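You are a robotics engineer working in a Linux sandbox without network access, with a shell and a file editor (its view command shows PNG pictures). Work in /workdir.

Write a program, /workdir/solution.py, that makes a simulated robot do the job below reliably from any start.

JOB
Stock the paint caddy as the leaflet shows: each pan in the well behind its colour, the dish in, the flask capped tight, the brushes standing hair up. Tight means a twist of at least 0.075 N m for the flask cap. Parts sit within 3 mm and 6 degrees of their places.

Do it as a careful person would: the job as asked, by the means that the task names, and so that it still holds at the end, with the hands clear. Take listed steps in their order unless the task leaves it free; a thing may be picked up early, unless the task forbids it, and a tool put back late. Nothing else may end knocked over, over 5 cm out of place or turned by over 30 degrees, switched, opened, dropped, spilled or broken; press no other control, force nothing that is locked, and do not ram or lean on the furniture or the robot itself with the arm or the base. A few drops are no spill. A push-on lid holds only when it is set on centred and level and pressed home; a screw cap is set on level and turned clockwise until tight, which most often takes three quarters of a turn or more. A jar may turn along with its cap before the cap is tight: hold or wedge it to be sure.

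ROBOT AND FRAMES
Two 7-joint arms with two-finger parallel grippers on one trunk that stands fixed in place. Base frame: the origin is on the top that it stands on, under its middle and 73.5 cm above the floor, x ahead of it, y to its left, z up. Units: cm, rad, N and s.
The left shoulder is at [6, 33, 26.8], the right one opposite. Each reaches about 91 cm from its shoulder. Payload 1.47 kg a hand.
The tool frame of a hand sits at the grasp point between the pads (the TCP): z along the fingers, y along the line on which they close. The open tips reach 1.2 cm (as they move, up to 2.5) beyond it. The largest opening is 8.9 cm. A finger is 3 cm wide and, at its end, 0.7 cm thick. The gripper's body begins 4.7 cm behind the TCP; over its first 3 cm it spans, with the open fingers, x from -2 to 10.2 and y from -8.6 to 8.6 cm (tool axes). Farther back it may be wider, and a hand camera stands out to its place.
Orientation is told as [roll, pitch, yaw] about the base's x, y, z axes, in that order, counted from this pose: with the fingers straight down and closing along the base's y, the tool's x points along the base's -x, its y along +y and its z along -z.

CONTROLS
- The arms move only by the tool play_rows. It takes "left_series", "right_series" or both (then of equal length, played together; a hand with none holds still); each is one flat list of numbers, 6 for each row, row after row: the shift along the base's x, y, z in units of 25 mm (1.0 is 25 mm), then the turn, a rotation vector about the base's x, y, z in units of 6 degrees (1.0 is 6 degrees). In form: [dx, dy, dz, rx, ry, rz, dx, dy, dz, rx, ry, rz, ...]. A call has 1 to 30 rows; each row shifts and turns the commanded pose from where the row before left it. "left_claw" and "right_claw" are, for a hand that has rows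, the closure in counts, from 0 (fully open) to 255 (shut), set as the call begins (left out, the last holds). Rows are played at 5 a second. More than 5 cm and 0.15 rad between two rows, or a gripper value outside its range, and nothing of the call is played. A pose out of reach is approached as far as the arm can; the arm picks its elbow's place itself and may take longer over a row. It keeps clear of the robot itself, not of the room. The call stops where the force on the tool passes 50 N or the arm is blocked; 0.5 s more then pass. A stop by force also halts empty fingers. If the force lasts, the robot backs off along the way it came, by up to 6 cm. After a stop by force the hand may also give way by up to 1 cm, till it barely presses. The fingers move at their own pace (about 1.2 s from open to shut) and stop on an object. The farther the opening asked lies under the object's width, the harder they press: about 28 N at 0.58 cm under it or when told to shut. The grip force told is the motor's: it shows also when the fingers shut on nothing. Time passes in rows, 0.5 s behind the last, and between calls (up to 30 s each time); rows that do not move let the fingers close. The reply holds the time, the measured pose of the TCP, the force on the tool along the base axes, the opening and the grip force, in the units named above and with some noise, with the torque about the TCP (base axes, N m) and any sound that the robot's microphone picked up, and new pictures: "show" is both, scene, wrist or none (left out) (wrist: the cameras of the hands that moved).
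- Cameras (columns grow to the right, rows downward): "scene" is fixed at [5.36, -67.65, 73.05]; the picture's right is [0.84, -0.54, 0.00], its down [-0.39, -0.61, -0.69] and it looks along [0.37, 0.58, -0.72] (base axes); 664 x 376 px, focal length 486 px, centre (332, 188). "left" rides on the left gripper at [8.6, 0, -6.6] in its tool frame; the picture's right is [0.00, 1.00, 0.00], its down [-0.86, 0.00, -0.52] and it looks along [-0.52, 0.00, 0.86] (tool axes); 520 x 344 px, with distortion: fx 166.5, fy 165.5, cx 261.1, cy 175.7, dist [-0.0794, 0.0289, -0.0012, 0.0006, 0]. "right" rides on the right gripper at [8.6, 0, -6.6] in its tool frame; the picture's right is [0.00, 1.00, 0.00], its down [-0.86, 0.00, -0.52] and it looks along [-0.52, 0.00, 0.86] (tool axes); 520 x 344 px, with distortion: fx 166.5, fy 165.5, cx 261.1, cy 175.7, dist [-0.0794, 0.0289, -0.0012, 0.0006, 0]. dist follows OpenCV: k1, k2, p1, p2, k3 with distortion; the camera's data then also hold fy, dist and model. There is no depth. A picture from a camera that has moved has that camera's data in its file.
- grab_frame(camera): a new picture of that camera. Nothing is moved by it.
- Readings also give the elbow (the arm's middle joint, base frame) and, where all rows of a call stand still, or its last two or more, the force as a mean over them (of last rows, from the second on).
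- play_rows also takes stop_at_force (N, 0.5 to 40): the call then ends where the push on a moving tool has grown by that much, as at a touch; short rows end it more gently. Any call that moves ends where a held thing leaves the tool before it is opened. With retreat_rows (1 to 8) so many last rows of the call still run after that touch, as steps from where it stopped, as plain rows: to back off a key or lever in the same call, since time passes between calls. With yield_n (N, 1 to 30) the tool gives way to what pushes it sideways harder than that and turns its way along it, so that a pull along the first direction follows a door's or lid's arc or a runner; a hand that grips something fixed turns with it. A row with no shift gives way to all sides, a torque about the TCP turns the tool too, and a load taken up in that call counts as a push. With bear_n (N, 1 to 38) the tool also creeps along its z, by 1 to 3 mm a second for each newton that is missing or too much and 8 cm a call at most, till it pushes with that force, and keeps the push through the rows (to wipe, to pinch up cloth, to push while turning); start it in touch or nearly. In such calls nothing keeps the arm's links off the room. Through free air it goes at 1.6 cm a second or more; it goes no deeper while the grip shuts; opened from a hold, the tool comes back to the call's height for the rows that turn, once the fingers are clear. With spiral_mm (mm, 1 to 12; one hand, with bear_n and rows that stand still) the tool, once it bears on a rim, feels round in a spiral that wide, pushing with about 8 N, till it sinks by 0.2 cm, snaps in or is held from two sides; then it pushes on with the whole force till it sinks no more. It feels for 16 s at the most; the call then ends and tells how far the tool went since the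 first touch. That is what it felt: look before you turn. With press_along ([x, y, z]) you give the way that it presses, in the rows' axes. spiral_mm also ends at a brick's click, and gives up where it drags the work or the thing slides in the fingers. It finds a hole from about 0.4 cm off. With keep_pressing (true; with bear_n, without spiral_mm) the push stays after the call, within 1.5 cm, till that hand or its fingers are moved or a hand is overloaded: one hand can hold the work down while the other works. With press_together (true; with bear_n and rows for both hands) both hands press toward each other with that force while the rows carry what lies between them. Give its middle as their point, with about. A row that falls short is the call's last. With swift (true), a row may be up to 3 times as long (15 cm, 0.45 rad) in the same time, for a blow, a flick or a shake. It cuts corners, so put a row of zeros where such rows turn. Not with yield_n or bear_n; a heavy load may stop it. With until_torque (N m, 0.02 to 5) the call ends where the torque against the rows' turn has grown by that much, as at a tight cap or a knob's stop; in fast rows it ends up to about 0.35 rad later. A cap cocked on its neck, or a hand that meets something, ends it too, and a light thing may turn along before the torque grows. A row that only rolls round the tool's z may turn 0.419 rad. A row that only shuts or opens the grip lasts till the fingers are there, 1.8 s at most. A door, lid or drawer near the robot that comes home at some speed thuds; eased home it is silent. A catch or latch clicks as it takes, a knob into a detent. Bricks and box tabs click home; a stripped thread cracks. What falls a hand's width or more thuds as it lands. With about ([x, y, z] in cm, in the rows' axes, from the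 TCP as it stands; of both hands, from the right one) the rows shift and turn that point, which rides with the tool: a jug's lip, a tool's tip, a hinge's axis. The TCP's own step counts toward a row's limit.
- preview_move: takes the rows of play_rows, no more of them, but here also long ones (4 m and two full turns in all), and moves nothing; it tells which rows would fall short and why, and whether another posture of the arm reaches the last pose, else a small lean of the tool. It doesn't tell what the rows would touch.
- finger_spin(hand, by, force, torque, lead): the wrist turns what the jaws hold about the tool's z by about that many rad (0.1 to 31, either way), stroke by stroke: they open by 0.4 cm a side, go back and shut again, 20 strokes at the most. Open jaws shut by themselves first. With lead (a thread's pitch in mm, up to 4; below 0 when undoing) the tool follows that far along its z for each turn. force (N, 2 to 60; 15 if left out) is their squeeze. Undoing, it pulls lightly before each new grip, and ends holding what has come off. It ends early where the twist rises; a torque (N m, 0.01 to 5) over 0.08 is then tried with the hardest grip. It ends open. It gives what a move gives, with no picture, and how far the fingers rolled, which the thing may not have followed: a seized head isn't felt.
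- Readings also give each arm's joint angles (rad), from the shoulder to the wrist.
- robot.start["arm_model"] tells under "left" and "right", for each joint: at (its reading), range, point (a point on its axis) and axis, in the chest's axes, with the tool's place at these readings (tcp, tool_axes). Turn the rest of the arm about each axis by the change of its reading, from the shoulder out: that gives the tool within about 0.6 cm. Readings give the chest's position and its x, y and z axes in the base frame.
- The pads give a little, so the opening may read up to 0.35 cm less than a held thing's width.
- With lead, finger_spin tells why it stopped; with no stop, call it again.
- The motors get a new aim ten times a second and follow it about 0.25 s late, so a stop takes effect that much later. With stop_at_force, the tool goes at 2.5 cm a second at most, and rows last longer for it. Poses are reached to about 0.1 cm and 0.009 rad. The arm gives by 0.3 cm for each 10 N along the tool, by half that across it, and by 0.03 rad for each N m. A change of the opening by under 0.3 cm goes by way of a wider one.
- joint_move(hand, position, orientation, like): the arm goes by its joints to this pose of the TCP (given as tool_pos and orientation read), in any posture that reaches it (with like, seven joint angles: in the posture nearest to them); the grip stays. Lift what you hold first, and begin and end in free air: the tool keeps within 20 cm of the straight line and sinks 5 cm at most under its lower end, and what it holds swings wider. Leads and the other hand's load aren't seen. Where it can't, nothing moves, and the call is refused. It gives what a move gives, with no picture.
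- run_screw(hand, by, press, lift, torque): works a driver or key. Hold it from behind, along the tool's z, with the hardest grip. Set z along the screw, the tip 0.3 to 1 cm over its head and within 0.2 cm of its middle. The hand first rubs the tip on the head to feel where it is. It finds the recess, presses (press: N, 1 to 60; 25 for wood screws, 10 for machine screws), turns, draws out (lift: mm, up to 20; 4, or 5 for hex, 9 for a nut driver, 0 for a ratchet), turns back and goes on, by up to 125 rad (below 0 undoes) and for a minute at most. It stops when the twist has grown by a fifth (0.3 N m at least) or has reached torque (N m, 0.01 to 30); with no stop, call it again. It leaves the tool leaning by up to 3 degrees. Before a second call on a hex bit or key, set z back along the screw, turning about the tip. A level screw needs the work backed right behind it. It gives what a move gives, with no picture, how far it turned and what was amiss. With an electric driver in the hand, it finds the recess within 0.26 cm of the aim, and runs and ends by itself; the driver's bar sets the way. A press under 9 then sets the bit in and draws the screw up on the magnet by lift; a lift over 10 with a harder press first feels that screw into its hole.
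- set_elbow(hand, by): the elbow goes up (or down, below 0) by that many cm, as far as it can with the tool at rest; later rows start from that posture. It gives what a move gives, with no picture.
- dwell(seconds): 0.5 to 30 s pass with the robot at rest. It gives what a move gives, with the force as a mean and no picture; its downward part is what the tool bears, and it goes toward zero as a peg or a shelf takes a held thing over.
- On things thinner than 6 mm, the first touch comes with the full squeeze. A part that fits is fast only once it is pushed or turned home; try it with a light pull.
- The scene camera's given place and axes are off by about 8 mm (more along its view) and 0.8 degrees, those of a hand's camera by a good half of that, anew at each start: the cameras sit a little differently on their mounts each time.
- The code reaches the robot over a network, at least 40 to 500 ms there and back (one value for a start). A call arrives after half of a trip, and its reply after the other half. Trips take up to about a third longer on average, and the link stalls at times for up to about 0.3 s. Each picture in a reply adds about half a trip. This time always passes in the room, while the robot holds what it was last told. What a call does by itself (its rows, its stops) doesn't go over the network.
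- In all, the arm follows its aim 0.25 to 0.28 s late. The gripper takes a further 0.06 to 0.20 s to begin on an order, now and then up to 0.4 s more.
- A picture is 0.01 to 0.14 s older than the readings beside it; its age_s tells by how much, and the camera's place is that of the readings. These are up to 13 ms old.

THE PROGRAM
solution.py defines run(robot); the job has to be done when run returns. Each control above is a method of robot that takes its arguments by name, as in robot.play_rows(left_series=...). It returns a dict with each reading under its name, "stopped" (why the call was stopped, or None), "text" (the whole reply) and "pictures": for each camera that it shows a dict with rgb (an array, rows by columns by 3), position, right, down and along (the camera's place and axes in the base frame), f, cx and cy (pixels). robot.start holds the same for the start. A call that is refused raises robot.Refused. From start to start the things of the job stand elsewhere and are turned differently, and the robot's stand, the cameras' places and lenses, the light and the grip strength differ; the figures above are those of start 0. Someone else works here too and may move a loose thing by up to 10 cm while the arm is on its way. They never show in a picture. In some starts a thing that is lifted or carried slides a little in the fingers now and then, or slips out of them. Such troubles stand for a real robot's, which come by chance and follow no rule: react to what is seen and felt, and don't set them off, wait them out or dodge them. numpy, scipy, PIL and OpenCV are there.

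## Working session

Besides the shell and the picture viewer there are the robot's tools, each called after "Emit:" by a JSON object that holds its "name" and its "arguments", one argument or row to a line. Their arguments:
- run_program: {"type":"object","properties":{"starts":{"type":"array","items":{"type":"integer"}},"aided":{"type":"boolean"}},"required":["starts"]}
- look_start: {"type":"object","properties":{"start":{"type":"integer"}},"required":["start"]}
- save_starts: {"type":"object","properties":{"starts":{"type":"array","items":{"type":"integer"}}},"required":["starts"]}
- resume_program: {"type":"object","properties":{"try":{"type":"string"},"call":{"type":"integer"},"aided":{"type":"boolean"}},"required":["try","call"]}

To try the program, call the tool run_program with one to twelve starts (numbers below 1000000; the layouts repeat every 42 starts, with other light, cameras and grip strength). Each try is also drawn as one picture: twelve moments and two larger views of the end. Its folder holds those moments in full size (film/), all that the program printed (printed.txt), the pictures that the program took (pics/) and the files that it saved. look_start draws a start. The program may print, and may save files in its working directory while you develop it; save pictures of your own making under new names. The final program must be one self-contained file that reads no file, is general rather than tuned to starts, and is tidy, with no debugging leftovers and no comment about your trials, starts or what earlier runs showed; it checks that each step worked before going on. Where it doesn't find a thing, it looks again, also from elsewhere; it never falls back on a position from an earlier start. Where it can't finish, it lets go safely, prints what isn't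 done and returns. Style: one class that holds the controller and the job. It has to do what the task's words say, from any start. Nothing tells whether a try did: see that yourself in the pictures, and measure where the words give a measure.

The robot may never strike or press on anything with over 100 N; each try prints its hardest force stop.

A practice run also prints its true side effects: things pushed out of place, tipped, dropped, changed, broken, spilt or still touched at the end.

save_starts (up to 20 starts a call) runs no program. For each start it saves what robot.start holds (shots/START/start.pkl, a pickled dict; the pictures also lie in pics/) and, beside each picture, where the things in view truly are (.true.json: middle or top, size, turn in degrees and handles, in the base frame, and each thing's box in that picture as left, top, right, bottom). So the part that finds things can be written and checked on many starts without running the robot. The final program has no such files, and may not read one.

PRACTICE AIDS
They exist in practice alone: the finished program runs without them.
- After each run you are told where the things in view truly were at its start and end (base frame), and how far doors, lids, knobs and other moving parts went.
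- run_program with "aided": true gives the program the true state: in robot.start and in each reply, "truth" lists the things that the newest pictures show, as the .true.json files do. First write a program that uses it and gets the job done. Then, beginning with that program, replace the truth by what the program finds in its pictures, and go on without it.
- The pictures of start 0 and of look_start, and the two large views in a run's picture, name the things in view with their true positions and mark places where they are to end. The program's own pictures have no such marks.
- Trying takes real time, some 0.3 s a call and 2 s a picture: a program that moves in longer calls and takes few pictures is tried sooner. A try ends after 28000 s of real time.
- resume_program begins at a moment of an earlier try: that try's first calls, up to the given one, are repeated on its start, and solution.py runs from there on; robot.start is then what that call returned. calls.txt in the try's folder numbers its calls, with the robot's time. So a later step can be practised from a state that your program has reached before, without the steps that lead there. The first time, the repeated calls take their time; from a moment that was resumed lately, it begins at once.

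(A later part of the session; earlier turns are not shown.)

Emit:
{"name": "run_program", "arguments": {
  "starts": [2,5,12,19,23,27],
  "aided": true
}}

```text
start 2: the program ran to its end; ended at 85 s after 45 calls; force stops 0; side effects: none; picture: runs/011_start2/film.png
truly, at the start (base frame, cm): paint caddy middle [24.8, -3.4, 1.4], turned -97.0 degrees; yellow paint pan middle [34.9, -28.5, 0.7], turned -80.0 degrees; orange paint pan middle [22.5, -31.4, 0.7], turned -101.0 degrees; red paint pan middle [45.8, -19.9, 0.7], turned -99.0 degrees; pink paint pan middle [29.4, -27.1, 0.7], turned -95.0 degrees; purple paint pan middle [52.1, -25.9, 0.7], turned -90.0 degrees; blue paint pan middle [11.6, -16.3, 0.7], turned -87.0 degrees; teal paint pan middle [28.1, -33.8, 0.7], turned -41.0 degrees; green paint pan middle [40.5, -27.1, 0.7], turned -76.0 degrees; beige paint pan middle [17.8, -21.1, 0.7], turned -80.0 degrees; brown paint pan middle [40.2, -32.2, 0.7], turned -61.0 degrees; grey paint pan middle [30.1, -21.4, 0.7], turned -106.0 degrees; black paint pan middle [38.8, -22.4, 0.7], turned 113.0 degrees; mixing dish middle [42.9, -13.2, 0.9], turned -114.0 degrees; square water flask middle [43.8, -5.4, 3.1], turned -113.0 degrees; thin red brush middle [35.3, 20.4, 1.7], turned -90.0 degrees
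truly, at the end (base frame, cm): paint caddy middle [24.8, -3.4, 1.4], turned -97.0 degrees; yellow paint pan middle [34.9, -28.5, 0.7], turned -80.0 degrees; orange paint pan middle [22.5, -31.4, 0.7], turned -101.0 degrees; red paint pan middle [45.8, -19.9, 0.7], turned -99.0 degrees; pink paint pan middle [29.4, -27.1, 0.7], turned -95.0 degrees; purple paint pan middle [52.1, -25.9, 0.7], turned -90.0 degrees; blue paint pan middle [11.6, -16.3, 0.7], turned -87.0 degrees; teal paint pan middle [28.1, -33.8, 0.7], turned -41.0 degrees; green paint pan middle [40.5, -27.1, 0.7], turned -76.0 degrees; beige paint pan middle [17.8, -21.1, 0.7], turned -80.0 degrees; brown paint pan middle [40.2, -32.2, 0.7], turned -61.0 degrees; grey paint pan middle [30.1, -21.4, 0.7], turned -106.0 degrees; black paint pan middle [38.8, -22.4, 0.7], turned 113.0 degrees; mixing dish middle [42.9, -13.2, 0.9], turned -114.0 degrees; square water flask middle [43.8, -5.4, 3.1], turned -113.0 degrees; thin red brush middle [35.3, 20.4, 1.7], turned -90.0 degrees
 ] True  elbow [0.4, -33.54, 56.04] q [-0.108, -0.361, -0.223, 2.768, -0.131, 0.33, 0.024] 32.5
right [ 31.081 -58.835  16.      0.4     2.8  ] True  elbow [-6.7, -31.38, 53.92] q [-0.353, -0.579, -0.6, 2.85, -0.225, 0.449, -0.405] 35.0
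spot [24.4 -3.8] -96.0
right [30.799 -4.851 14.     0.     5.649] True  elbow [6.63, -33.88, 56.56] q [1.009, -0.188, -0.161, 2.515, -0.042, 0.813, -1.632] 42.6
right [22.801 -6.338 11.     0.45   4.409] True  elbow [0.85, -42.53, 54.46] q [1.058, -0.553, -0.003, 3.093, 0.497, 0.182, -0.684] 45.9
right [20.15   0.66  14.     0.     3.373] True  elbow [0.03, -31.86, 55.91] q [0.426, -0.295, 0.745, 2.538, 0.264, 0.843, 0.74] 48.8
right [27.598  1.277 12.     0.4    2.009] True  elbow [16.47, -27.23, 54.37] q [0.093, 0.305, 1.124, 2.171, -0.59, 1.216, 2.684] 52.1
[24.821 -3.382] -96.52830889931788 [-0.076 -0.083  0.483  0.008 -0.006  0.003] 65
[24.819 -3.381] -96.51695446885111 [-0.075 -0.089  0.485  0.008 -0.006  0.003] 60
[24.819 -3.381] -96.51635850567843 [-0.075 -0.089  0.485  0.008 -0.006  0.003] 60
right [ 24.614 -59.039  30.      0.      1.65 ] True  elbow [-3.28, -26.79, 54.14] q [-0.674, -0.562, -0.211, 2.335, -0.115, 1.36, 0.661] 60.4
left [21.396 -7.262 14.     0.     3.57 ] True  elbow [7.16, 28.04, 55.79] q [0.079, -0.021, 1.124, 2.323, 0.024, 0.829, 1.621] 65.2
left [23.44  -0.716 11.     0.45   2.307] True  elbow [-0.03, 33.02, 56.05] q [0.581, -0.314, 0.639, 2.902, 0.148, 0.073, 0.257] 68.5
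left [30.857 -2.037 14.     0.     1.246] True  elbow [8.87, 28.99, 56.28] q [0.841, -0.007, 0.112, 2.318, -0.003, 0.836, -0.941] 71.4
left [27.576 -8.71  12.     0.4   -0.093] True  elbow [15.68, 22.39, 53.01] q [0.77, 0.33, 0.206, 1.941, 0.26, 1.154, -2.403] 74.7
[24.82  -3.401] -96.6728242618539 [ 0.638 -0.509 -0.088 -0.009 -0.003 -0.003] 60
[24.819 -3.402] -96.66343077131754 [ 0.641 -0.514 -0.089 -0.009 -0.003 -0.003] 57
[24.819 -3.402] -96.66350914122766 [ 0.641 -0.514 -0.089 -0.009 -0.003 -0.003] 57
left [28.693 -2.352 16.     0.45   0.   ] True  elbow [12.75, 26.43, 55.2] q [0.67, 0.145, 0.168, 2.07, 0.319, 1.25, -2.454] 76.8
left [37.843  8.783 16.     0.4    1.35 ] True  elbow [5.17, 33.07, 56.56] q [0.459, -0.195, 0.023, 2.508, 0.56, 0.805, -1.702] 80.3
left [38.481 22.942 16.     0.45   0.7  ] True  elbow [8.41, 33.64, 56.57] q [0.319, -0.096, -0.22, 2.351, 0.318, 1.229, -2.499] 82.6
left [36.   32.99 27.    0.    1.6 ] True  elbow [-6.67, 34.21, 53.63] q [0.077, -0.623, -0.059, 2.471, -0.037, 1.288, -1.499] 85.3

start 5: the program ran to its end; ended at 81 s after 41 calls; force stops 0; side effects: none; picture: runs/011_start5/film.png
truly, at the start (base frame, cm): paint caddy middle [23.3, -33.5, 1.4], turned -85.0 degrees; yellow paint pan middle [34.0, -57.0, 0.7], turned -68.0 degrees; orange paint pan middle [10.5, -56.5, 0.7], turned -27.0 degrees; red paint pan middle [42.3, -52.4, 0.7], turned -76.0 degrees; pink paint pan middle [16.7, -50.7, 0.7], turned -98.0 degrees; purple paint pan middle [44.5, -60.5, 0.7], turned -69.0 degrees; blue paint pan middle [8.7, -43.8, 0.7], turned 4.0 degrees; teal paint pan middle [15.5, -58.8, 0.7], turned -55.0 degrees; green paint pan middle [39.2, -57.6, 0.7], turned -145.0 degrees; beige paint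 pan middle [27.0, -56.3, 0.7], turned -88.0 degrees; brown paint pan middle [39.1, -64.5, 0.7], turned -111.0 degrees; grey paint pan middle [10.2, -50.6, 0.7], turned -58.0 degrees; black paint pan middle [36.4, -51.6, 0.7], turned -77.0 degrees; mixing dish middle [41.1, -44.2, 0.9], turned -61.0 degrees; square water flask middle [36.3, -31.2, 3.1], turned -155.0 degrees; thin red brush middle [34.1, -11.2, 1.7], turned -88.0 degrees
truly, at the end (base frame, cm): paint caddy middle [23.3, -33.5, 1.4], turned -85.0 degrees; yellow paint pan middle [34.0, -57.0, 0.7], turned -68.0 degrees; orange paint pan middle [10.5, -56.5, 0.7], turned -27.0 degrees; red paint pan middle [42.3, -52.4, 0.7], turned -76.0 degrees; pink paint pan middle [16.7, -50.7, 0.7], turned -98.0 degrees; purple paint pan middle [44.5, -60.5, 0.7], turned -69.0 degrees; blue paint pan middle [8.7, -43.8, 0.7], turned 4.0 degrees; teal paint pan middle [15.5, -58.8, 0.7], turned -55.0 degrees; green paint pan middle [39.2, -57.6, 0.7], turned -145.0 degrees; beige paint pan middle [27.0, -56.3, 0.7], turned -88.0 degrees; brown paint pan middle [39.1, -64.5, 0.7], turned -111.0 degrees; grey paint pan middle [10.2, -50.6, 0.7], turned -58.0 degrees; black paint pan middle [36.4, -51.6, 0.7], turned -77.0 degrees; mixing dish middle [41.1, -44.2, 0.9], turned -61.0 degrees; square water flask middle [36.3, -31.2, 3.1], turned -155.0 degrees; thin red brush middle [34.1, -11.2, 1.7], turned -88.0 degrees
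  0.      2.354] True  elbow [-0.7, -53.09, 47.62] q [1.052, -0.899, -0.892, 2.786, -0.731, 1.147, 1.541] 44.0
right [ 32.926 -34.841  12.      0.4     0.931] True  elbow [3.98, -40.43, 55.61] q [0.84, -0.365, -0.686, 2.641, -0.532, 1.175, 2.742] 48.3
[ 23.302 -33.579] -85.27002567971344 [ 0.11   0.045 -0.24  -0.01   0.006  0.01 ] 44
[ 23.305 -33.581] -85.26027368210008 [ 0.099  0.023 -0.235 -0.011  0.006  0.01 ] 43
[ 23.305 -33.581] -85.26199996035719 [ 0.099  0.023 -0.235 -0.011  0.006  0.01 ] 43
right [ 24.604 -59.019  30.      0.      1.65 ] False (array([ 24.47 , -58.92 ,  30.45 ,   0.002,   1.651]), '') elbow [-14.33, -49.04, 41.24] q [0.52, -1.171, -0.827, 2.25, -0.775, 1.808, 1.377] 52.6
left [24.362 -9.274 14.     0.     3.376] True  elbow [11.17, 26.76, 55.21] q [0.454, 0.112, 0.719, 2.21, -0.093, 0.852, 1.464] 56.9
left [ 28.99  -13.728  11.      0.45    2.084] True  elbow [14.57, 26.3, 54.71] q [0.36, 0.215, 0.688, 2.382, -0.682, 0.183, 0.593] 61.1
left [ 30.71  -15.992  14.      0.      0.991] True  elbow [23.31, 24.26, 49.13] q [0.232, 0.609, 1.044, 1.808, -0.597, 1.082, -0.656] 64.9
left [ 28.99  -13.728  12.      0.4    -0.316] True  elbow [30.62, 24.88, 41.52] q [0.131, 0.984, 1.246, 1.614, -0.588, 1.424, -1.99] 69.1
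[ 23.301 -33.621] -85.03555011438634 [-0.358  0.072 -0.577 -0.004  0.004 -0.009] 46
[ 23.311 -33.623] -85.01923637256147 [-0.368  0.072 -0.581 -0.004  0.004 -0.009] 50
[ 23.313 -33.624] -85.0148852370123 [-0.369  0.071 -0.582 -0.004  0.004 -0.009] 51
left [28.683 -2.332 16.     0.45   0.   ] True  elbow [27.9, 38.05, 46.36] q [-0.456, 0.829, 1.524, 2.053, -0.438, 1.304, -1.827] 72.2
left [37.833  8.803 16.     0.4    1.35 ] False (array([30.93 , -0.09 , 16.06 ,  0.441,  0.306]), 'stopped in row 5 (left hand): the arm was blocked (forearm on something outside); the commanded pose') elbow [23.84, 40.44, 49.34] q [-0.672, 0.689, 1.564, 2.185, -0.3, 1.129, -1.742] 75.6
left [38.471 22.962 16.     0.45   0.7  ] False (array([31.44 ,  0.71 , 16.14 ,  0.436,  0.313]), 'stopped in row 2 (left hand): the arm was blocked (forearm on something outside); the commanded pose') elbow [22.1, 39.57, 50.88] q [-0.709, 0.6, 1.557, 2.197, -0.215, 1.114, -1.822] 78.5
left [35.99 33.01 27.    0.    1.6 ] False (array([32.05 ,  1.79 , 16.75 ,  0.413,  0.352]), 'stopped in row 2 (left hand): the arm was blocked (forearm on something outside); the commanded pose') elbow [20.77, 40.32, 51.44] q [-0.785, 0.581, 1.609, 2.215, -0.215, 1.115, -1.805] 80.7

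start 12: the program ran to its end; ended at 63 s after 41 calls; force stops 0; side effects: none; picture: runs/011_start12/film.png
truly, at the start (base frame, cm): paint caddy middle [23.2, -24.8, 1.4], turned -79.0 degrees; yellow paint pan middle [34.4, -46.1, 0.7], turned -99.0 degrees; orange paint pan middle [9.5, -46.7, 0.7], turned -109.0 degrees; red paint pan middle [45.6, -40.5, 0.7], turned -82.0 degrees; pink paint pan middle [21.0, -51.6, 0.7], turned -92.0 degrees; purple paint pan middle [53.2, -41.9, 0.7], turned -59.0 degrees; blue paint pan middle [21.7, -42.2, 0.7], turned -87.0 degrees; teal paint pan middle [16.8, -45.9, 0.7], turned -2.0 degrees; green paint pan middle [48.8, -47.5, 0.7], turned -73.0 degrees; beige paint pan middle [27.1, -46.8, 0.7], turned -95.0 degrees; brown paint pan middle [46.0, -52.6, 0.7], turned -90.0 degrees; grey paint pan middle [9.4, -41.1, 0.7], turned -100.0 degrees; black paint pan middle [37.8, -39.3, 0.7], turned -87.0 degrees; mixing dish middle [40.3, -32.9, 0.9], turned -110.0 degrees; square water flask middle [42.3, -24.4, 3.1], turned -75.0 degrees; thin red brush middle [36.2, -2.4, 1.7], turned -102.0 degrees
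truly, at the end (base frame, cm): paint caddy middle [23.2, -24.8, 1.4], turned -79.0 degrees; yellow paint pan middle [34.4, -46.1, 0.7], turned -99.0 degrees; orange paint pan middle [9.5, -46.7, 0.7], turned -109.0 degrees; red paint pan middle [45.6, -40.5, 0.7], turned -82.0 degrees; pink paint pan middle [21.0, -51.6, 0.7], turned -92.0 degrees; purple paint pan middle [53.2, -41.9, 0.7], turned -59.0 degrees; blue paint pan middle [21.7, -42.2, 0.7], turned -87.0 degrees; teal paint pan middle [16.8, -45.9, 0.7], turned -2.0 degrees; green paint pan middle [48.8, -47.5, 0.7], turned -73.0 degrees; beige paint pan middle [27.1, -46.8, 0.7], turned -95.0 degrees; brown paint pan middle [46.0, -52.6, 0.7], turned -90.0 degrees; grey paint pan middle [9.4, -41.1, 0.7], turned -100.0 degrees; black paint pan middle [37.8, -39.3, 0.7], turned -87.0 degrees; mixing dish middle [40.3, -32.9, 0.9], turned -110.0 degrees; square water flask middle [42.3, -24.4, 3.1], turned -75.0 degrees; thin red brush middle [36.2, -2.4, 1.7], turned -102.0 degrees
.845, -0.23, 0.913, -1.477] 28.0
right [ 30.254 -21.157  11.      0.45    3.854] True  elbow [-4.86, -60.22, 32.87] q [1.025, -1.429, -1.243, 3.154, -1.407, 1.002, 0.384] 31.9
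right [ 27.047 -16.1    14.      0.      2.876] True  elbow [10.94, -54.34, 46.89] q [1.597, -0.929, -0.908, 2.793, -0.759, 1.171, 1.567] 34.5
right [ 30.254 -21.157  12.      0.4     1.454] True  elbow [8.53, -40.5, 55.4] q [1.398, -0.375, -0.719, 2.639, -0.545, 1.182, 2.754] 37.7
[ 23.123 -24.85 ] -79.31814290787976 [ 0.082 -0.281  0.41  -0.     0.002  0.001] 52
[ 23.122 -24.849] -79.32348413266047 [ 0.089 -0.287  0.41  -0.001  0.002  0.001] 46
[ 23.122 -24.849] -79.32449200927843 [ 0.089 -0.287  0.41  -0.001  0.002  0.001] 46
right [ 24.604 -59.029  30.      0.      1.65 ] True  elbow [-13.1, -53.09, 37.47] q [0.668, -1.316, -0.827, 2.234, -0.869, 1.934, 1.491] 41.9
left [ 26.333 -10.951  14.      0.      3.41 ] True  elbow [12.77, 25.36, 54.96] q [0.546, 0.187, 0.607, 2.121, -0.143, 0.873, 1.51] 45.9
left [ 29.716 -14.64   11.      0.45    2.117] True  elbow [15.27, 25.48, 54.27] q [0.443, 0.248, 0.607, 2.335, -0.696, 0.199, 0.637] 48.9
left [ 30.981 -16.403  14.      0.      1.024] True  elbow [22.55, 23.84, 49.9] q [0.281, 0.581, 0.977, 1.801, -0.552, 1.058, -0.653] 51.7
left [ 29.716 -14.64   12.      0.4    -0.283] True  elbow [30.04, 24.05, 41.57] q [0.168, 0.974, 1.203, 1.567, -0.56, 1.417, -1.99] 54.7
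[ 23.128 -24.873] -79.27871999166445 [-0.14  -0.135 -0.96  -0.001 -0.003 -0.01 ] 45
[ 23.134 -24.878] -79.26571952313776 [-0.15  -0.145 -0.967 -0.002 -0.003 -0.01 ] 54
[ 23.133 -24.877] -79.26724131218616 [-0.15  -0.145 -0.967 -0.002 -0.003 -0.01 ] 54
left [28.683 -2.342 16.     0.45   0.   ] True  elbow [26.84, 37.29, 47.25] q [-0.457, 0.78, 1.51, 2.068, -0.4, 1.279, -1.861] 56.7
left [37.833  8.793 16.     0.4    1.35 ] True  elbow [13.2, 47.6, 51.71] q [-1.401, 0.613, 1.902, 2.529, -0.297, 0.728, -1.045] 59.9
left [38.471 22.952 16.     0.45   0.7  ] False (array([38.28 , 11.65 , 16.27 ,  0.403,  1.204]), 'stopped in row 3 (left hand): the arm was blocked (forearm on something outside); the commanded pose') elbow [13.37, 49.5, 50.32] q [-1.433, 0.693, 1.873, 2.501, -0.349, 0.838, -1.211] 61.9
left [35.99 33.   27.    0.    1.6 ] False (array([38.12 , 11.56 , 16.47 ,  0.398,  1.202]), 'stopped in row 2 (left hand): the arm was blocked (forearm on something outside); the commanded pose') elbow [13.51, 49.71, 50.33] q [-1.438, 0.693, 1.887, 2.503, -0.353, 0.843, -1.204] 62.9

start 19: the program ran to its end; ended at 83 s after 45 calls; force stops 0; side effects: none; picture: runs/011_start19/film.png
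truly, at the start (base frame, cm): paint caddy middle [24.1, -3.5, 1.4], turned -88.0 degrees; yellow paint pan middle [31.8, -26.4, 0.7], turned -76.0 degrees; orange paint pan middle [13.6, -27.2, 0.7], turned -68.0 degrees; red paint pan middle [44.0, -22.8, 0.7], turned -77.0 degrees; pink paint pan middle [14.7, -21.3, 0.7], turned 94.0 degrees; purple paint pan middle [46.5, -27.6, 0.7], turned -90.0 degrees; blue paint pan middle [11.3, -17.3, 0.7], turned -87.0 degrees; teal paint pan middle [24.7, -34.4, 0.7], turned -64.0 degrees; green paint pan middle [37.8, -27.4, 0.7], turned -81.0 degrees; beige paint pan middle [37.1, -10.0, 0.7], turned -112.0 degrees; brown paint pan middle [24.7, -20.3, 0.7], turned -93.0 degrees; grey paint pan middle [22.8, -28.2, 0.7], turned -100.0 degrees; black paint pan middle [35.7, -21.6, 0.7], turned -79.0 degrees; mixing dish middle [44.5, -10.6, 0.9], turned -97.0 degrees; square water flask middle [36.2, 4.4, 3.1], turned -76.0 degrees; thin red brush middle [35.6, 17.9, 1.7], turned -95.0 degrees
truly, at the end (base frame, cm): paint caddy middle [24.1, -3.5, 1.4], turned -88.0 degrees; yellow paint pan middle [31.8, -26.4, 0.7], turned -76.0 degrees; orange paint pan middle [13.6, -27.2, 0.7], turned -68.0 degrees; red paint pan middle [44.0, -22.8, 0.7], turned -77.0 degrees; pink paint pan middle [14.7, -21.3, 0.7], turned 94.0 degrees; purple paint pan middle [46.5, -27.6, 0.7], turned -90.0 degrees; blue paint pan middle [11.3, -17.3, 0.7], turned -87.0 degrees; teal paint pan middle [24.7, -34.4, 0.7], turned -64.0 degrees; green paint pan middle [37.8, -27.4, 0.7], turned -81.0 degrees; beige paint pan middle [37.1, -10.0, 0.7], turned -112.0 degrees; brown paint pan middle [24.7, -20.3, 0.7], turned -93.0 degrees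; grey paint pan middle [22.8, -28.2, 0.7], turned -100.0 degrees; black paint pan middle [35.7, -21.6, 0.7], turned -79.0 degrees; mixing dish middle [44.5, -10.6, 0.9], turned -97.0 degrees; square water flask middle [36.2, 4.4, 3.1], turned -76.0 degrees; thin red brush middle [35.6, 17.9, 1.7], turned -95.0 degrees
  elbow [0.16, -34.22, 55.87] q [-0.045, -0.367, -0.293, 2.758, -0.192, 0.342, 0.068] 32.1
right [ 31.081 -58.835  16.      0.4     2.8  ] True  elbow [-7.31, -31.53, 53.44] q [-0.316, -0.602, -0.646, 2.848, -0.298, 0.463, -0.344] 34.4
spot [24.4 -4.2] -87.99999999999999
right [30.79  -5.294 14.     0.     5.641] True  elbow [6.65, -34.83, 56.76] q [1.127, -0.209, -0.29, 2.527, -0.08, 0.819, -1.6] 41.7
right [22.785 -6.728 11.     0.45   4.402] True  elbow [1.04, -43.5, 54.26] q [1.084, -0.578, -0.086, 3.107, 0.372, 0.187, -0.607] 45.0
right [20.176  0.282 14.     0.     3.368] True  elbow [1.1, -32.6, 56.14] q [0.522, -0.288, 0.642, 2.55, 0.229, 0.836, 0.764] 47.8
right [27.63   0.857 12.     0.4    2.002] True  elbow [14.27, -26.67, 54.91] q [0.192, 0.227, 0.998, 2.197, -0.513, 1.173, 2.632] 51.1
[24.105 -3.571] -87.65332289855883 [ 0.16   0.503  0.382 -0.007  0.001 -0.008] 44
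[24.104 -3.567] -87.69102532325223 [ 0.182  0.514  0.377 -0.006  0.    -0.008] 59
[24.104 -3.566] -87.69119819983662 [ 0.182  0.515  0.377 -0.006  0.    -0.008] 59
right [ 24.614 -59.039  30.      0.      1.65 ] True  elbow [-5.16, -28.06, 53.96] q [-0.536, -0.578, -0.316, 2.328, -0.176, 1.37, 0.726] 58.2
left [20.812 -6.922 14.     0.     3.552] True  elbow [6.23, 28.3, 56.24] q [0.101, -0.056, 1.112, 2.342, 0.065, 0.822, 1.581] 62.9
left [22.772 -0.878 11.     0.45   2.289] True  elbow [-0.07, 33.35, 55.97] q [0.602, -0.318, 0.635, 2.902, 0.145, 0.082, 0.257] 66.1
left [30.164 -2.328 14.     0.     1.229] True  elbow [8.38, 28.97, 56.18] q [0.86, -0.016, 0.112, 2.332, 0.002, 0.824, -0.941] 69.0
left [26.766 -8.943 12.     0.4   -0.111] True  elbow [15.22, 21.95, 52.84] q [0.796, 0.319, 0.199, 1.955, 0.26, 1.145, -2.4] 72.2
[24.11  -3.552] -87.99559426083714 [ 0.201  0.404 -0.204  0.002 -0.006 -0.01 ] 57
[24.111 -3.552] -87.99837768987398 [ 0.201  0.407 -0.203  0.002 -0.006 -0.01 ] 61
[24.111 -3.552] -87.99873031348288 [ 0.201  0.407 -0.203  0.002 -0.006 -0.01 ] 61
left [28.693 -2.352 16.     0.45   0.   ] True  elbow [12.6, 26.29, 54.97] q [0.684, 0.145, 0.154, 2.063, 0.321, 1.258, -2.45] 74.2
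left [37.843  8.783 16.     0.4    1.35 ] True  elbow [5.49, 32.99, 56.64] q [0.473, -0.197, 0.009, 2.51, 0.56, 0.803, -1.7] 77.7
left [38.481 22.942 16.     0.45   0.7  ] True  elbow [8.21, 33.33, 56.63] q [0.333, -0.108, -0.234, 2.36, 0.316, 1.225, -2.501] 79.9
left [36.   32.99 27.    0.    1.6 ] True  elbow [-6.6, 34.49, 53.54] q [0.082, -0.621, -0.059, 2.47, -0.04, 1.293, -1.497] 82.5

start 23: the program ran to its end; ended at 82 s after 45 calls; force stops 0; side effects: none; picture: runs/011_start23/film.png
truly, at the start (base frame, cm): paint caddy middle [23.0, -3.5, 1.4], turned -110.0 degrees; yellow paint pan middle [34.3, -26.7, 0.7], turned -95.0 degrees; orange paint pan middle [16.1, -25.7, 0.7], turned -112.0 degrees; red paint pan middle [44.3, -15.3, 0.7], turned -88.0 degrees; pink paint pan middle [27.5, -28.5, 0.7], turned -86.0 degrees; purple paint pan middle [45.4, -33.3, 0.7], turned -120.0 degrees; blue paint pan middle [21.3, -21.7, 0.7], turned -89.0 degrees; teal paint pan middle [23.2, -33.4, 0.7], turned -88.0 degrees; green paint pan middle [45.0, -27.4, 0.7], turned -90.0 degrees; beige paint pan middle [28.4, -24.3, 0.7], turned -85.0 degrees; brown paint pan middle [28.5, -34.6, 0.7], turned 49.0 degrees; grey paint pan middle [17.0, -30.3, 0.7], turned -78.0 degrees; black paint pan middle [42.4, -20.5, 0.7], turned -89.0 degrees; mixing dish middle [41.7, -9.3, 0.9], turned -84.0 degrees; square water flask middle [38.8, 9.2, 3.1], turned -59.0 degrees; thin red brush middle [34.0, 19.4, 1.7], turned -98.0 degrees
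truly, at the end (base frame, cm): paint caddy middle [23.0, -3.5, 1.4], turned -110.0 degrees; yellow paint pan middle [34.3, -26.7, 0.7], turned -95.0 degrees; orange paint pan middle [16.1, -25.7, 0.7], turned -112.0 degrees; red paint pan middle [44.3, -15.3, 0.7], turned -88.0 degrees; pink paint pan middle [27.5, -28.5, 0.7], turned -86.0 degrees; purple paint pan middle [45.4, -33.3, 0.7], turned -120.0 degrees; blue paint pan middle [21.3, -21.7, 0.7], turned -89.0 degrees; teal paint pan middle [23.2, -33.4, 0.7], turned -88.0 degrees; green paint pan middle [45.0, -27.4, 0.7], turned -90.0 degrees; beige paint pan middle [28.4, -24.3, 0.7], turned -85.0 degrees; brown paint pan middle [28.5, -34.6, 0.7], turned 49.0 degrees; grey paint pan middle [17.0, -30.3, 0.7], turned -78.0 degrees; black paint pan middle [42.4, -20.5, 0.7], turned -89.0 degrees; mixing dish middle [41.7, -9.3, 0.9], turned -84.0 degrees; square water flask middle [38.8, 9.2, 3.1], turned -59.0 degrees; thin red brush middle [34.0, 19.4, 1.7], turned -98.0 degrees
[0.28, -33.59, 56.11] q [-0.108, -0.361, -0.223, 2.763, -0.134, 0.339, 0.024] 31.7
right [ 31.091 -58.825  16.      0.4     2.8  ] True  elbow [-6.76, -31.33, 53.67] q [-0.353, -0.579, -0.6, 2.847, -0.223, 0.452, -0.401] 33.9
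spot [22.8 -3.8] -112.00000000000001
right [29.23  -4.601 14.     0.     5.685] True  elbow [6.6, -34.58, 56.48] q [1.08, -0.22, -0.188, 2.539, -0.056, 0.82, -1.614] 41.5
right [21.305 -6.401 11.     0.45   4.449] True  elbow [-0.24, -44.22, 53.87] q [1.066, -0.621, 0.026, 3.126, 0.506, 0.22, -0.684] 44.7
right [18.369  0.474 14.     0.     3.417] True  elbow [-1.08, -32.73, 55.82] q [0.466, -0.346, 0.747, 2.567, 0.311, 0.857, 0.698] 47.6
right [25.791  1.401 12.     0.4    2.049] True  elbow [-0.14, -21.5, 53.76] q [-0.684, -0.363, 1.834, 2.241, 0.038, 1.054, 2.192] 51.0
[22.976 -3.512] -110.2206672324807 [-0.078  0.369  0.24   0.003 -0.003  0.001] 58
[22.975 -3.512] -110.2244888412819 [-0.079  0.357  0.238  0.002 -0.003  0.001] 56
[22.975 -3.512] -110.22417305380593 [-0.079  0.357  0.238  0.002 -0.003  0.001] 56
right [ 24.624 -59.029  30.      0.      1.65 ] True  elbow [-2.96, -25.97, 54.09] q [-0.766, -0.56, -0.148, 2.34, -0.073, 1.36, 0.62] 58.4
left [19.702 -6.307 14.     0.     3.525] True  elbow [-9.0, 22.33, 50.17] q [-0.325, -0.672, 1.443, 2.32, 0.778, 1.077, 1.028] 62.3
left [21.711 -0.791 11.     0.45   2.264] True  elbow [-4.86, 32.16, 54.41] q [0.365, -0.429, 1.045, 2.859, 0.876, 0.18, -0.284] 65.5
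left [29.062 -2.42  14.     0.     1.206] True  elbow [7.54, 28.84, 56.05] q [0.15, -0.049, 0.84, 2.353, 0.054, 0.826, -0.983] 68.4
left [25.503 -8.953 12.     0.4   -0.136] True  elbow [20.04, 25.64, 51.91] q [0.237, 0.431, 0.84, 1.974, 0.002, 1.119, -2.215] 71.7
[22.98  -3.541] -110.22565491985114 [ 0.313 -0.175 -0.307  0.002 -0.006  0.005] 55
[22.981 -3.542] -110.219897991386 [ 0.313 -0.178 -0.307  0.002 -0.006  0.005] 55
[22.981 -3.542] -110.21994405438691 [ 0.313 -0.178 -0.307  0.002 -0.006  0.005] 55
left [28.703 -2.342 16.     0.45   0.   ] True  elbow [15.55, 28.72, 54.66] q [0.016, 0.22, 0.86, 2.068, 0.187, 1.225, -2.344] 73.8
left [37.853  8.793 16.     0.4    1.35 ] True  elbow [3.51, 29.26, 56.46] q [-0.239, -0.253, 0.702, 2.491, 0.738, 0.89, -1.827] 77.2
left [38.491 22.952 16.     0.45   0.7  ] True  elbow [8.12, 31.36, 56.71] q [-0.353, -0.119, 0.44, 2.353, 0.38, 1.25, -2.548] 79.6
left [36.01 33.   27.    0.    1.6 ] True  elbow [-5.43, 22.23, 52.05] q [-0.602, -0.705, 0.468, 2.464, 0.305, 1.335, -1.847] 82.2

start 27: the program ran to its end; ended at 72 s after 41 calls; force stops 0; side effects: pressed on wallx+ with the arm or base; picture: runs/011_start27/film.png
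truly, at the start (base frame, cm): paint caddy middle [28.0, -24.0, 1.4], turned -81.0 degrees; yellow paint pan middle [35.8, -47.7, 0.7], turned -67.0 degrees; orange paint pan middle [13.5, -52.4, 0.7], turned -56.0 degrees; red paint pan middle [42.5, -42.1, 0.7], turned -114.0 degrees; pink paint pan middle [26.6, -47.8, 0.7], turned -83.0 degrees; purple paint pan middle [42.9, -52.3, 0.7], turned -66.0 degrees; blue paint pan middle [10.6, -41.9, 0.7], turned -154.0 degrees; teal paint pan middle [19.1, -43.0, 0.7], turned -77.0 degrees; green paint pan middle [42.5, -48.2, 0.7], turned -94.0 degrees; beige paint pan middle [26.8, -42.7, 0.7], turned -77.0 degrees; brown paint pan middle [26.3, -53.3, 0.7], turned -112.0 degrees; grey paint pan middle [19.9, -51.8, 0.7], turned -119.0 degrees; black paint pan middle [34.4, -43.2, 0.7], turned -94.0 degrees; mixing dish middle [42.4, -30.6, 0.9], turned -94.0 degrees; square water flask middle [42.0, -21.5, 3.1], turned -103.0 degrees; thin red brush middle [41.5, -2.1, 1.7], turned -92.0 degrees
truly, at the end (base frame, cm): paint caddy middle [28.0, -24.0, 1.4], turned -81.0 degrees; yellow paint pan middle [35.8, -47.7, 0.7], turned -67.0 degrees; orange paint pan middle [13.5, -52.4, 0.7], turned -56.0 degrees; red paint pan middle [42.5, -42.1, 0.7], turned -114.0 degrees; pink paint pan middle [26.6, -47.8, 0.7], turned -83.0 degrees; purple paint pan middle [42.9, -52.3, 0.7], turned -66.0 degrees; blue paint pan middle [10.6, -41.9, 0.7], turned -154.0 degrees; teal paint pan middle [19.1, -43.0, 0.7], turned -77.0 degrees; green paint pan middle [42.5, -48.2, 0.7], turned -94.0 degrees; beige paint pan middle [26.8, -42.7, 0.7], turned -77.0 degrees; brown paint pan middle [26.3, -53.3, 0.7], turned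 -112.0 degrees; grey paint pan middle [19.9, -51.8, 0.7], turned -119.0 degrees; black paint pan middle [34.4, -43.2, 0.7], turned -94.0 degrees; mixing dish middle [42.4, -30.6, 0.9], turned -94.0 degrees; square water flask middle [42.0, -21.5, 3.1], turned -103.0 degrees; thin red brush middle [41.5, -2.1, 1.7], turned -92.0 degrees
 0.913, 0.368] 35.2
right [ 28.806 -18.537  14.      0.      2.765] True  elbow [6.96, -53.18, 48.52] q [1.415, -0.855, -0.846, 2.798, -0.689, 1.108, 1.508] 38.1
right [ 34.051 -22.984  12.      0.4     1.343] True  elbow [8.16, -36.82, 56.11] q [1.246, -0.234, -0.705, 2.555, -0.473, 1.122, 2.665] 41.6
[ 27.985 -24.003] -80.81173293249533 [ 0.168  0.152 -0.844 -0.015  0.002  0.003] 30
[ 27.976 -23.994] -80.79109386157546 [ 0.184  0.181 -0.877 -0.014  0.002  0.002] 53
[ 27.977 -23.994] -80.78916753366381 [ 0.187  0.173 -0.876 -0.014  0.001  0.002] 52
right [ 24.614 -59.019  30.      0.      1.65 ] True  elbow [-14.11, -51.1, 39.78] q [0.574, -1.234, -0.84, 2.255, -0.815, 1.847, 1.419] 46.1
left [ 29.157 -13.918  14.      0.      3.49 ] True  elbow [17.15, 23.82, 53.03] q [0.433, 0.365, 0.747, 1.946, -0.305, 0.946, 1.674] 51.1
left [ 30.779 -16.078  11.      0.45    2.197] True  elbow [17.41, 25.19, 53.19] q [0.342, 0.339, 0.726, 2.234, -0.916, 0.304, 0.883] 55.1
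left [ 31.617 -16.787  14.      0.      1.104] True  elbow [25.11, 23.95, 47.82] q [0.215, 0.698, 1.1, 1.747, -0.681, 1.138, -0.51] 58.4
left [ 30.779 -16.078  12.      0.4    -0.203] True  elbow [31.89, 23.43, 38.59] q [0.161, 1.11, 1.307, 1.489, -0.688, 1.475, -1.866] 61.7
[ 27.97  -23.971] -80.61874836424855 [ 0.181  0.385  0.183 -0.009 -0.001 -0.004] 60
[ 27.97  -23.971] -80.61738459227446 [ 0.181  0.381  0.183 -0.009 -0.001 -0.004] 60
[ 27.97  -23.971] -80.61748710658935 [ 0.181  0.381  0.183 -0.009 -0.001 -0.004] 60
left [28.693 -2.332 16.     0.45   0.   ] True  elbow [30.08, 38.78, 43.42] q [-0.459, 0.97, 1.588, 2.049, -0.564, 1.363, -1.721] 64.3
left [37.843  8.803 16.     0.4    1.35 ] False (array([37.24 ,  7.75 , 16.02 ,  0.407,  1.258]), 'stopped in row 12 (left hand): the arm was blocked (forearm on something outside); the commanded pos') elbow [17.44, 50.55, 47.91] q [-1.251, 0.801, 1.803, 2.487, -0.536, 0.822, -0.93] 67.9
left [38.481 22.962 16.     0.45   0.7  ] False (array([37.   ,  7.96 , 16.01 ,  0.396,  1.232]), 'stopped in row 2 (left hand): the arm was blocked (forearm on something outside); the commanded pose') elbow [16.5, 50.11, 49.18] q [-1.272, 0.756, 1.822, 2.492, -0.482, 0.815, -0.995] 70.1
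left [36.   33.01 27.    0.    1.6 ] False (array([37.52 ,  9.52 , 16.7  ,  0.358,  1.246]), 'stopped in row 2 (left hand): the arm was blocked (forearm on something outside); the commanded pose') elbow [14.8, 49.72, 49.71] q [-1.353, 0.717, 1.885, 2.492, -0.45, 0.848, -1.021] 72.3
```

View /workdir/runs/011_start27/film.png

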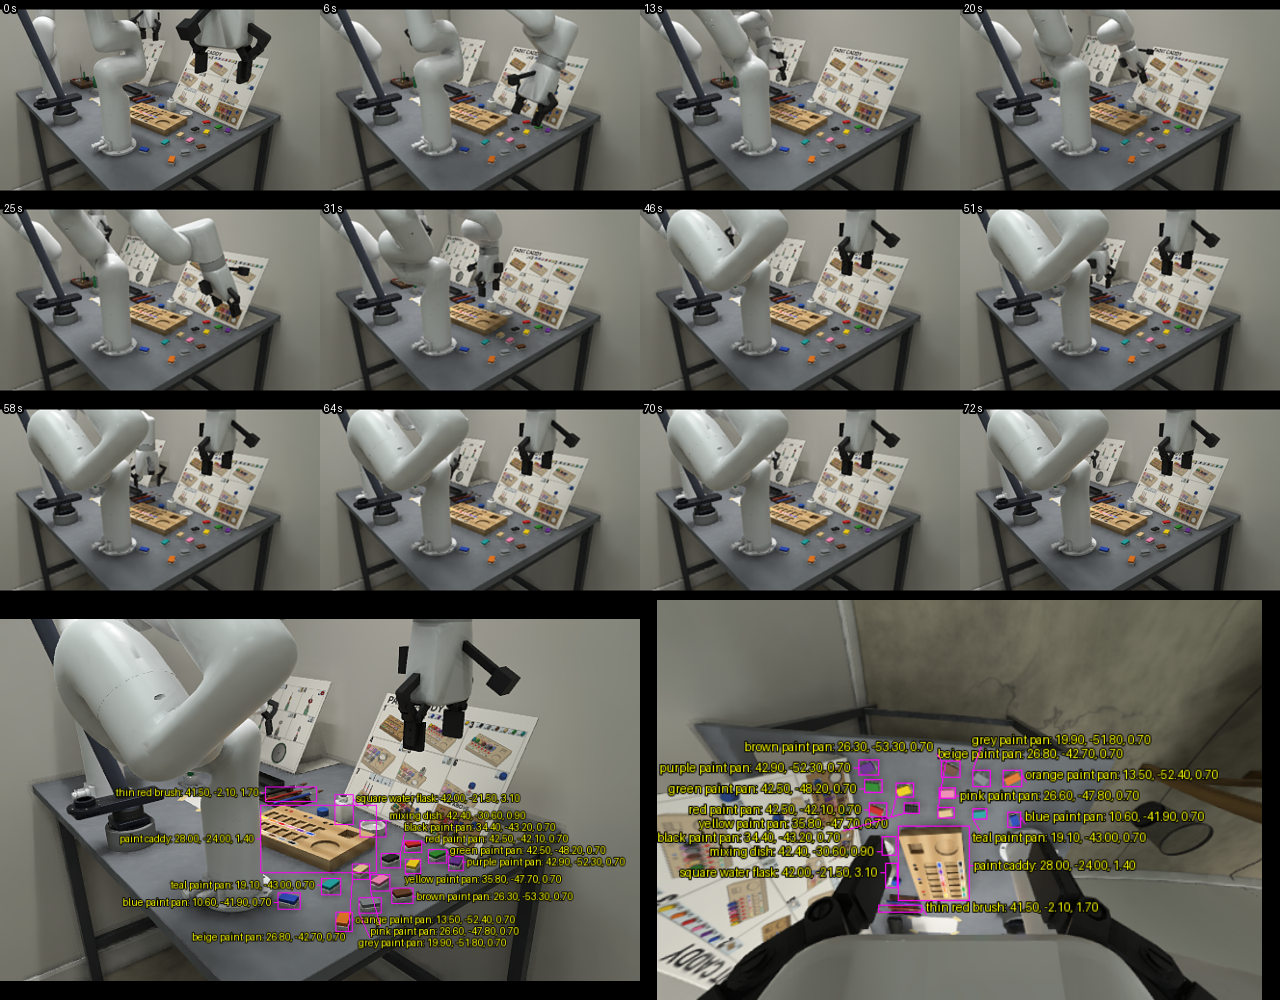

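```bash
cd /workdir && cut -c1-250 runs/011_start12/printed.txt | head -16; ls runs/011_start27/pics | tail -8
```

```text
left [38.77 -5.55 31.69 -0.    0.  ] 0.8661140463924031
right [  6.81 -73.04  33.54  -0.     0.  ] 1.5503196687055105
left [35.99 33.   27.    0.    1.6 ] True  elbow [-6.8, 37.13, 53.49] q [0.244, -0.641, -0.194, 2.471, -0.117, 1.299, -1.424] 3.6
right [ 20.917 -59.023  16.      0.45   -0.25 ] True  elbow [7.65, -30.9, 56.32] q [-1.351, -0.222, 0.476, 2.443, -0.176, 1.26, 2.569] 6.0
right [ 33.003 -46.049  16.      0.45    0.35 ] True  elbow [7.76, -27.9, 56.0] q [-1.072, -0.258, 0.78, 2.438, -0.108, 1.248, 2.503] 8.0
right [ 35.653 -28.517  16.      0.45    0.95 ] True  elbow [2.8, -24.27, 54.78] q [-0.726, -0.368, 1.014, 2.443, 0.009, 1.239, 2.396] 9.9
right [ 27.941 -12.551  16.      0.45    1.55 ] True  elbow [-4.15, -24.95, 53.68] q [-0.286, -0.501, 1.152, 2.443, 0.14, 1.255, 2.264] 11.9
right [35.252 -2.871 16.     0.4    3.2  ] True  elbow [0.2, -29.95, 55.48] q [0.096, -0.314, 0.805, 2.594, -0.145, 0.508, 0.962] 15.3
right [ 44.746 -23.104  16.      0.4     2.85 ] True  elbow [0.64, -29.72, 55.93] q [-0.131, -0.353, 0.464, 2.702, -0.168, 0.438, 0.77] 17.7
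right [ 44.203 -44.821  16.      0.4     2.9  ] True  elbow [0.4, -32.88, 55.9] q [-0.164, -0.36, -0.164, 2.763, -0.073, 0.335, -0.024] 20.1
right [ 31.071 -58.825  16.      0.4     2.8  ] True  elbow [-6.09, -31.01, 53.97] q [-0.394, -0.567, -0.552, 2.852, -0.159, 0.445, -0.452] 22.3
spot [ 23.2 -24.6] -80.00000000000003
right [ 32.268 -26.796  14.      0.      5.032] True  elbow [-5.2, -41.02, 53.21] q [0.525, -0.632, -0.311, 2.845, -0.23, 0.913, -1.477] 28.0
right [ 30.254 -21.157  11.      0.45    3.854] True  elbow [-4.86, -60.22, 32.87] q [1.025, -1.429, -1.243, 3.154, -1.407, 1.002, 0.384] 31.9
right [ 27.047 -16.1    14.      0.      2.876] True  elbow [10.94, -54.34, 46.89] q [1.597, -0.929, -0.908, 2.793, -0.759, 1.171, 1.567] 34.5
right [ 30.254 -21.157  12.      0.4     1.454] True  elbow [8.53, -40.5, 55.4] q [1.398, -0.375, -0.719, 2.639, -0.545, 1.182, 2.754] 37.7
043_left.json
043_left.png
046_left.json
046_left.png
048_left.json
048_left.png
051_left.json
051_left.png
```

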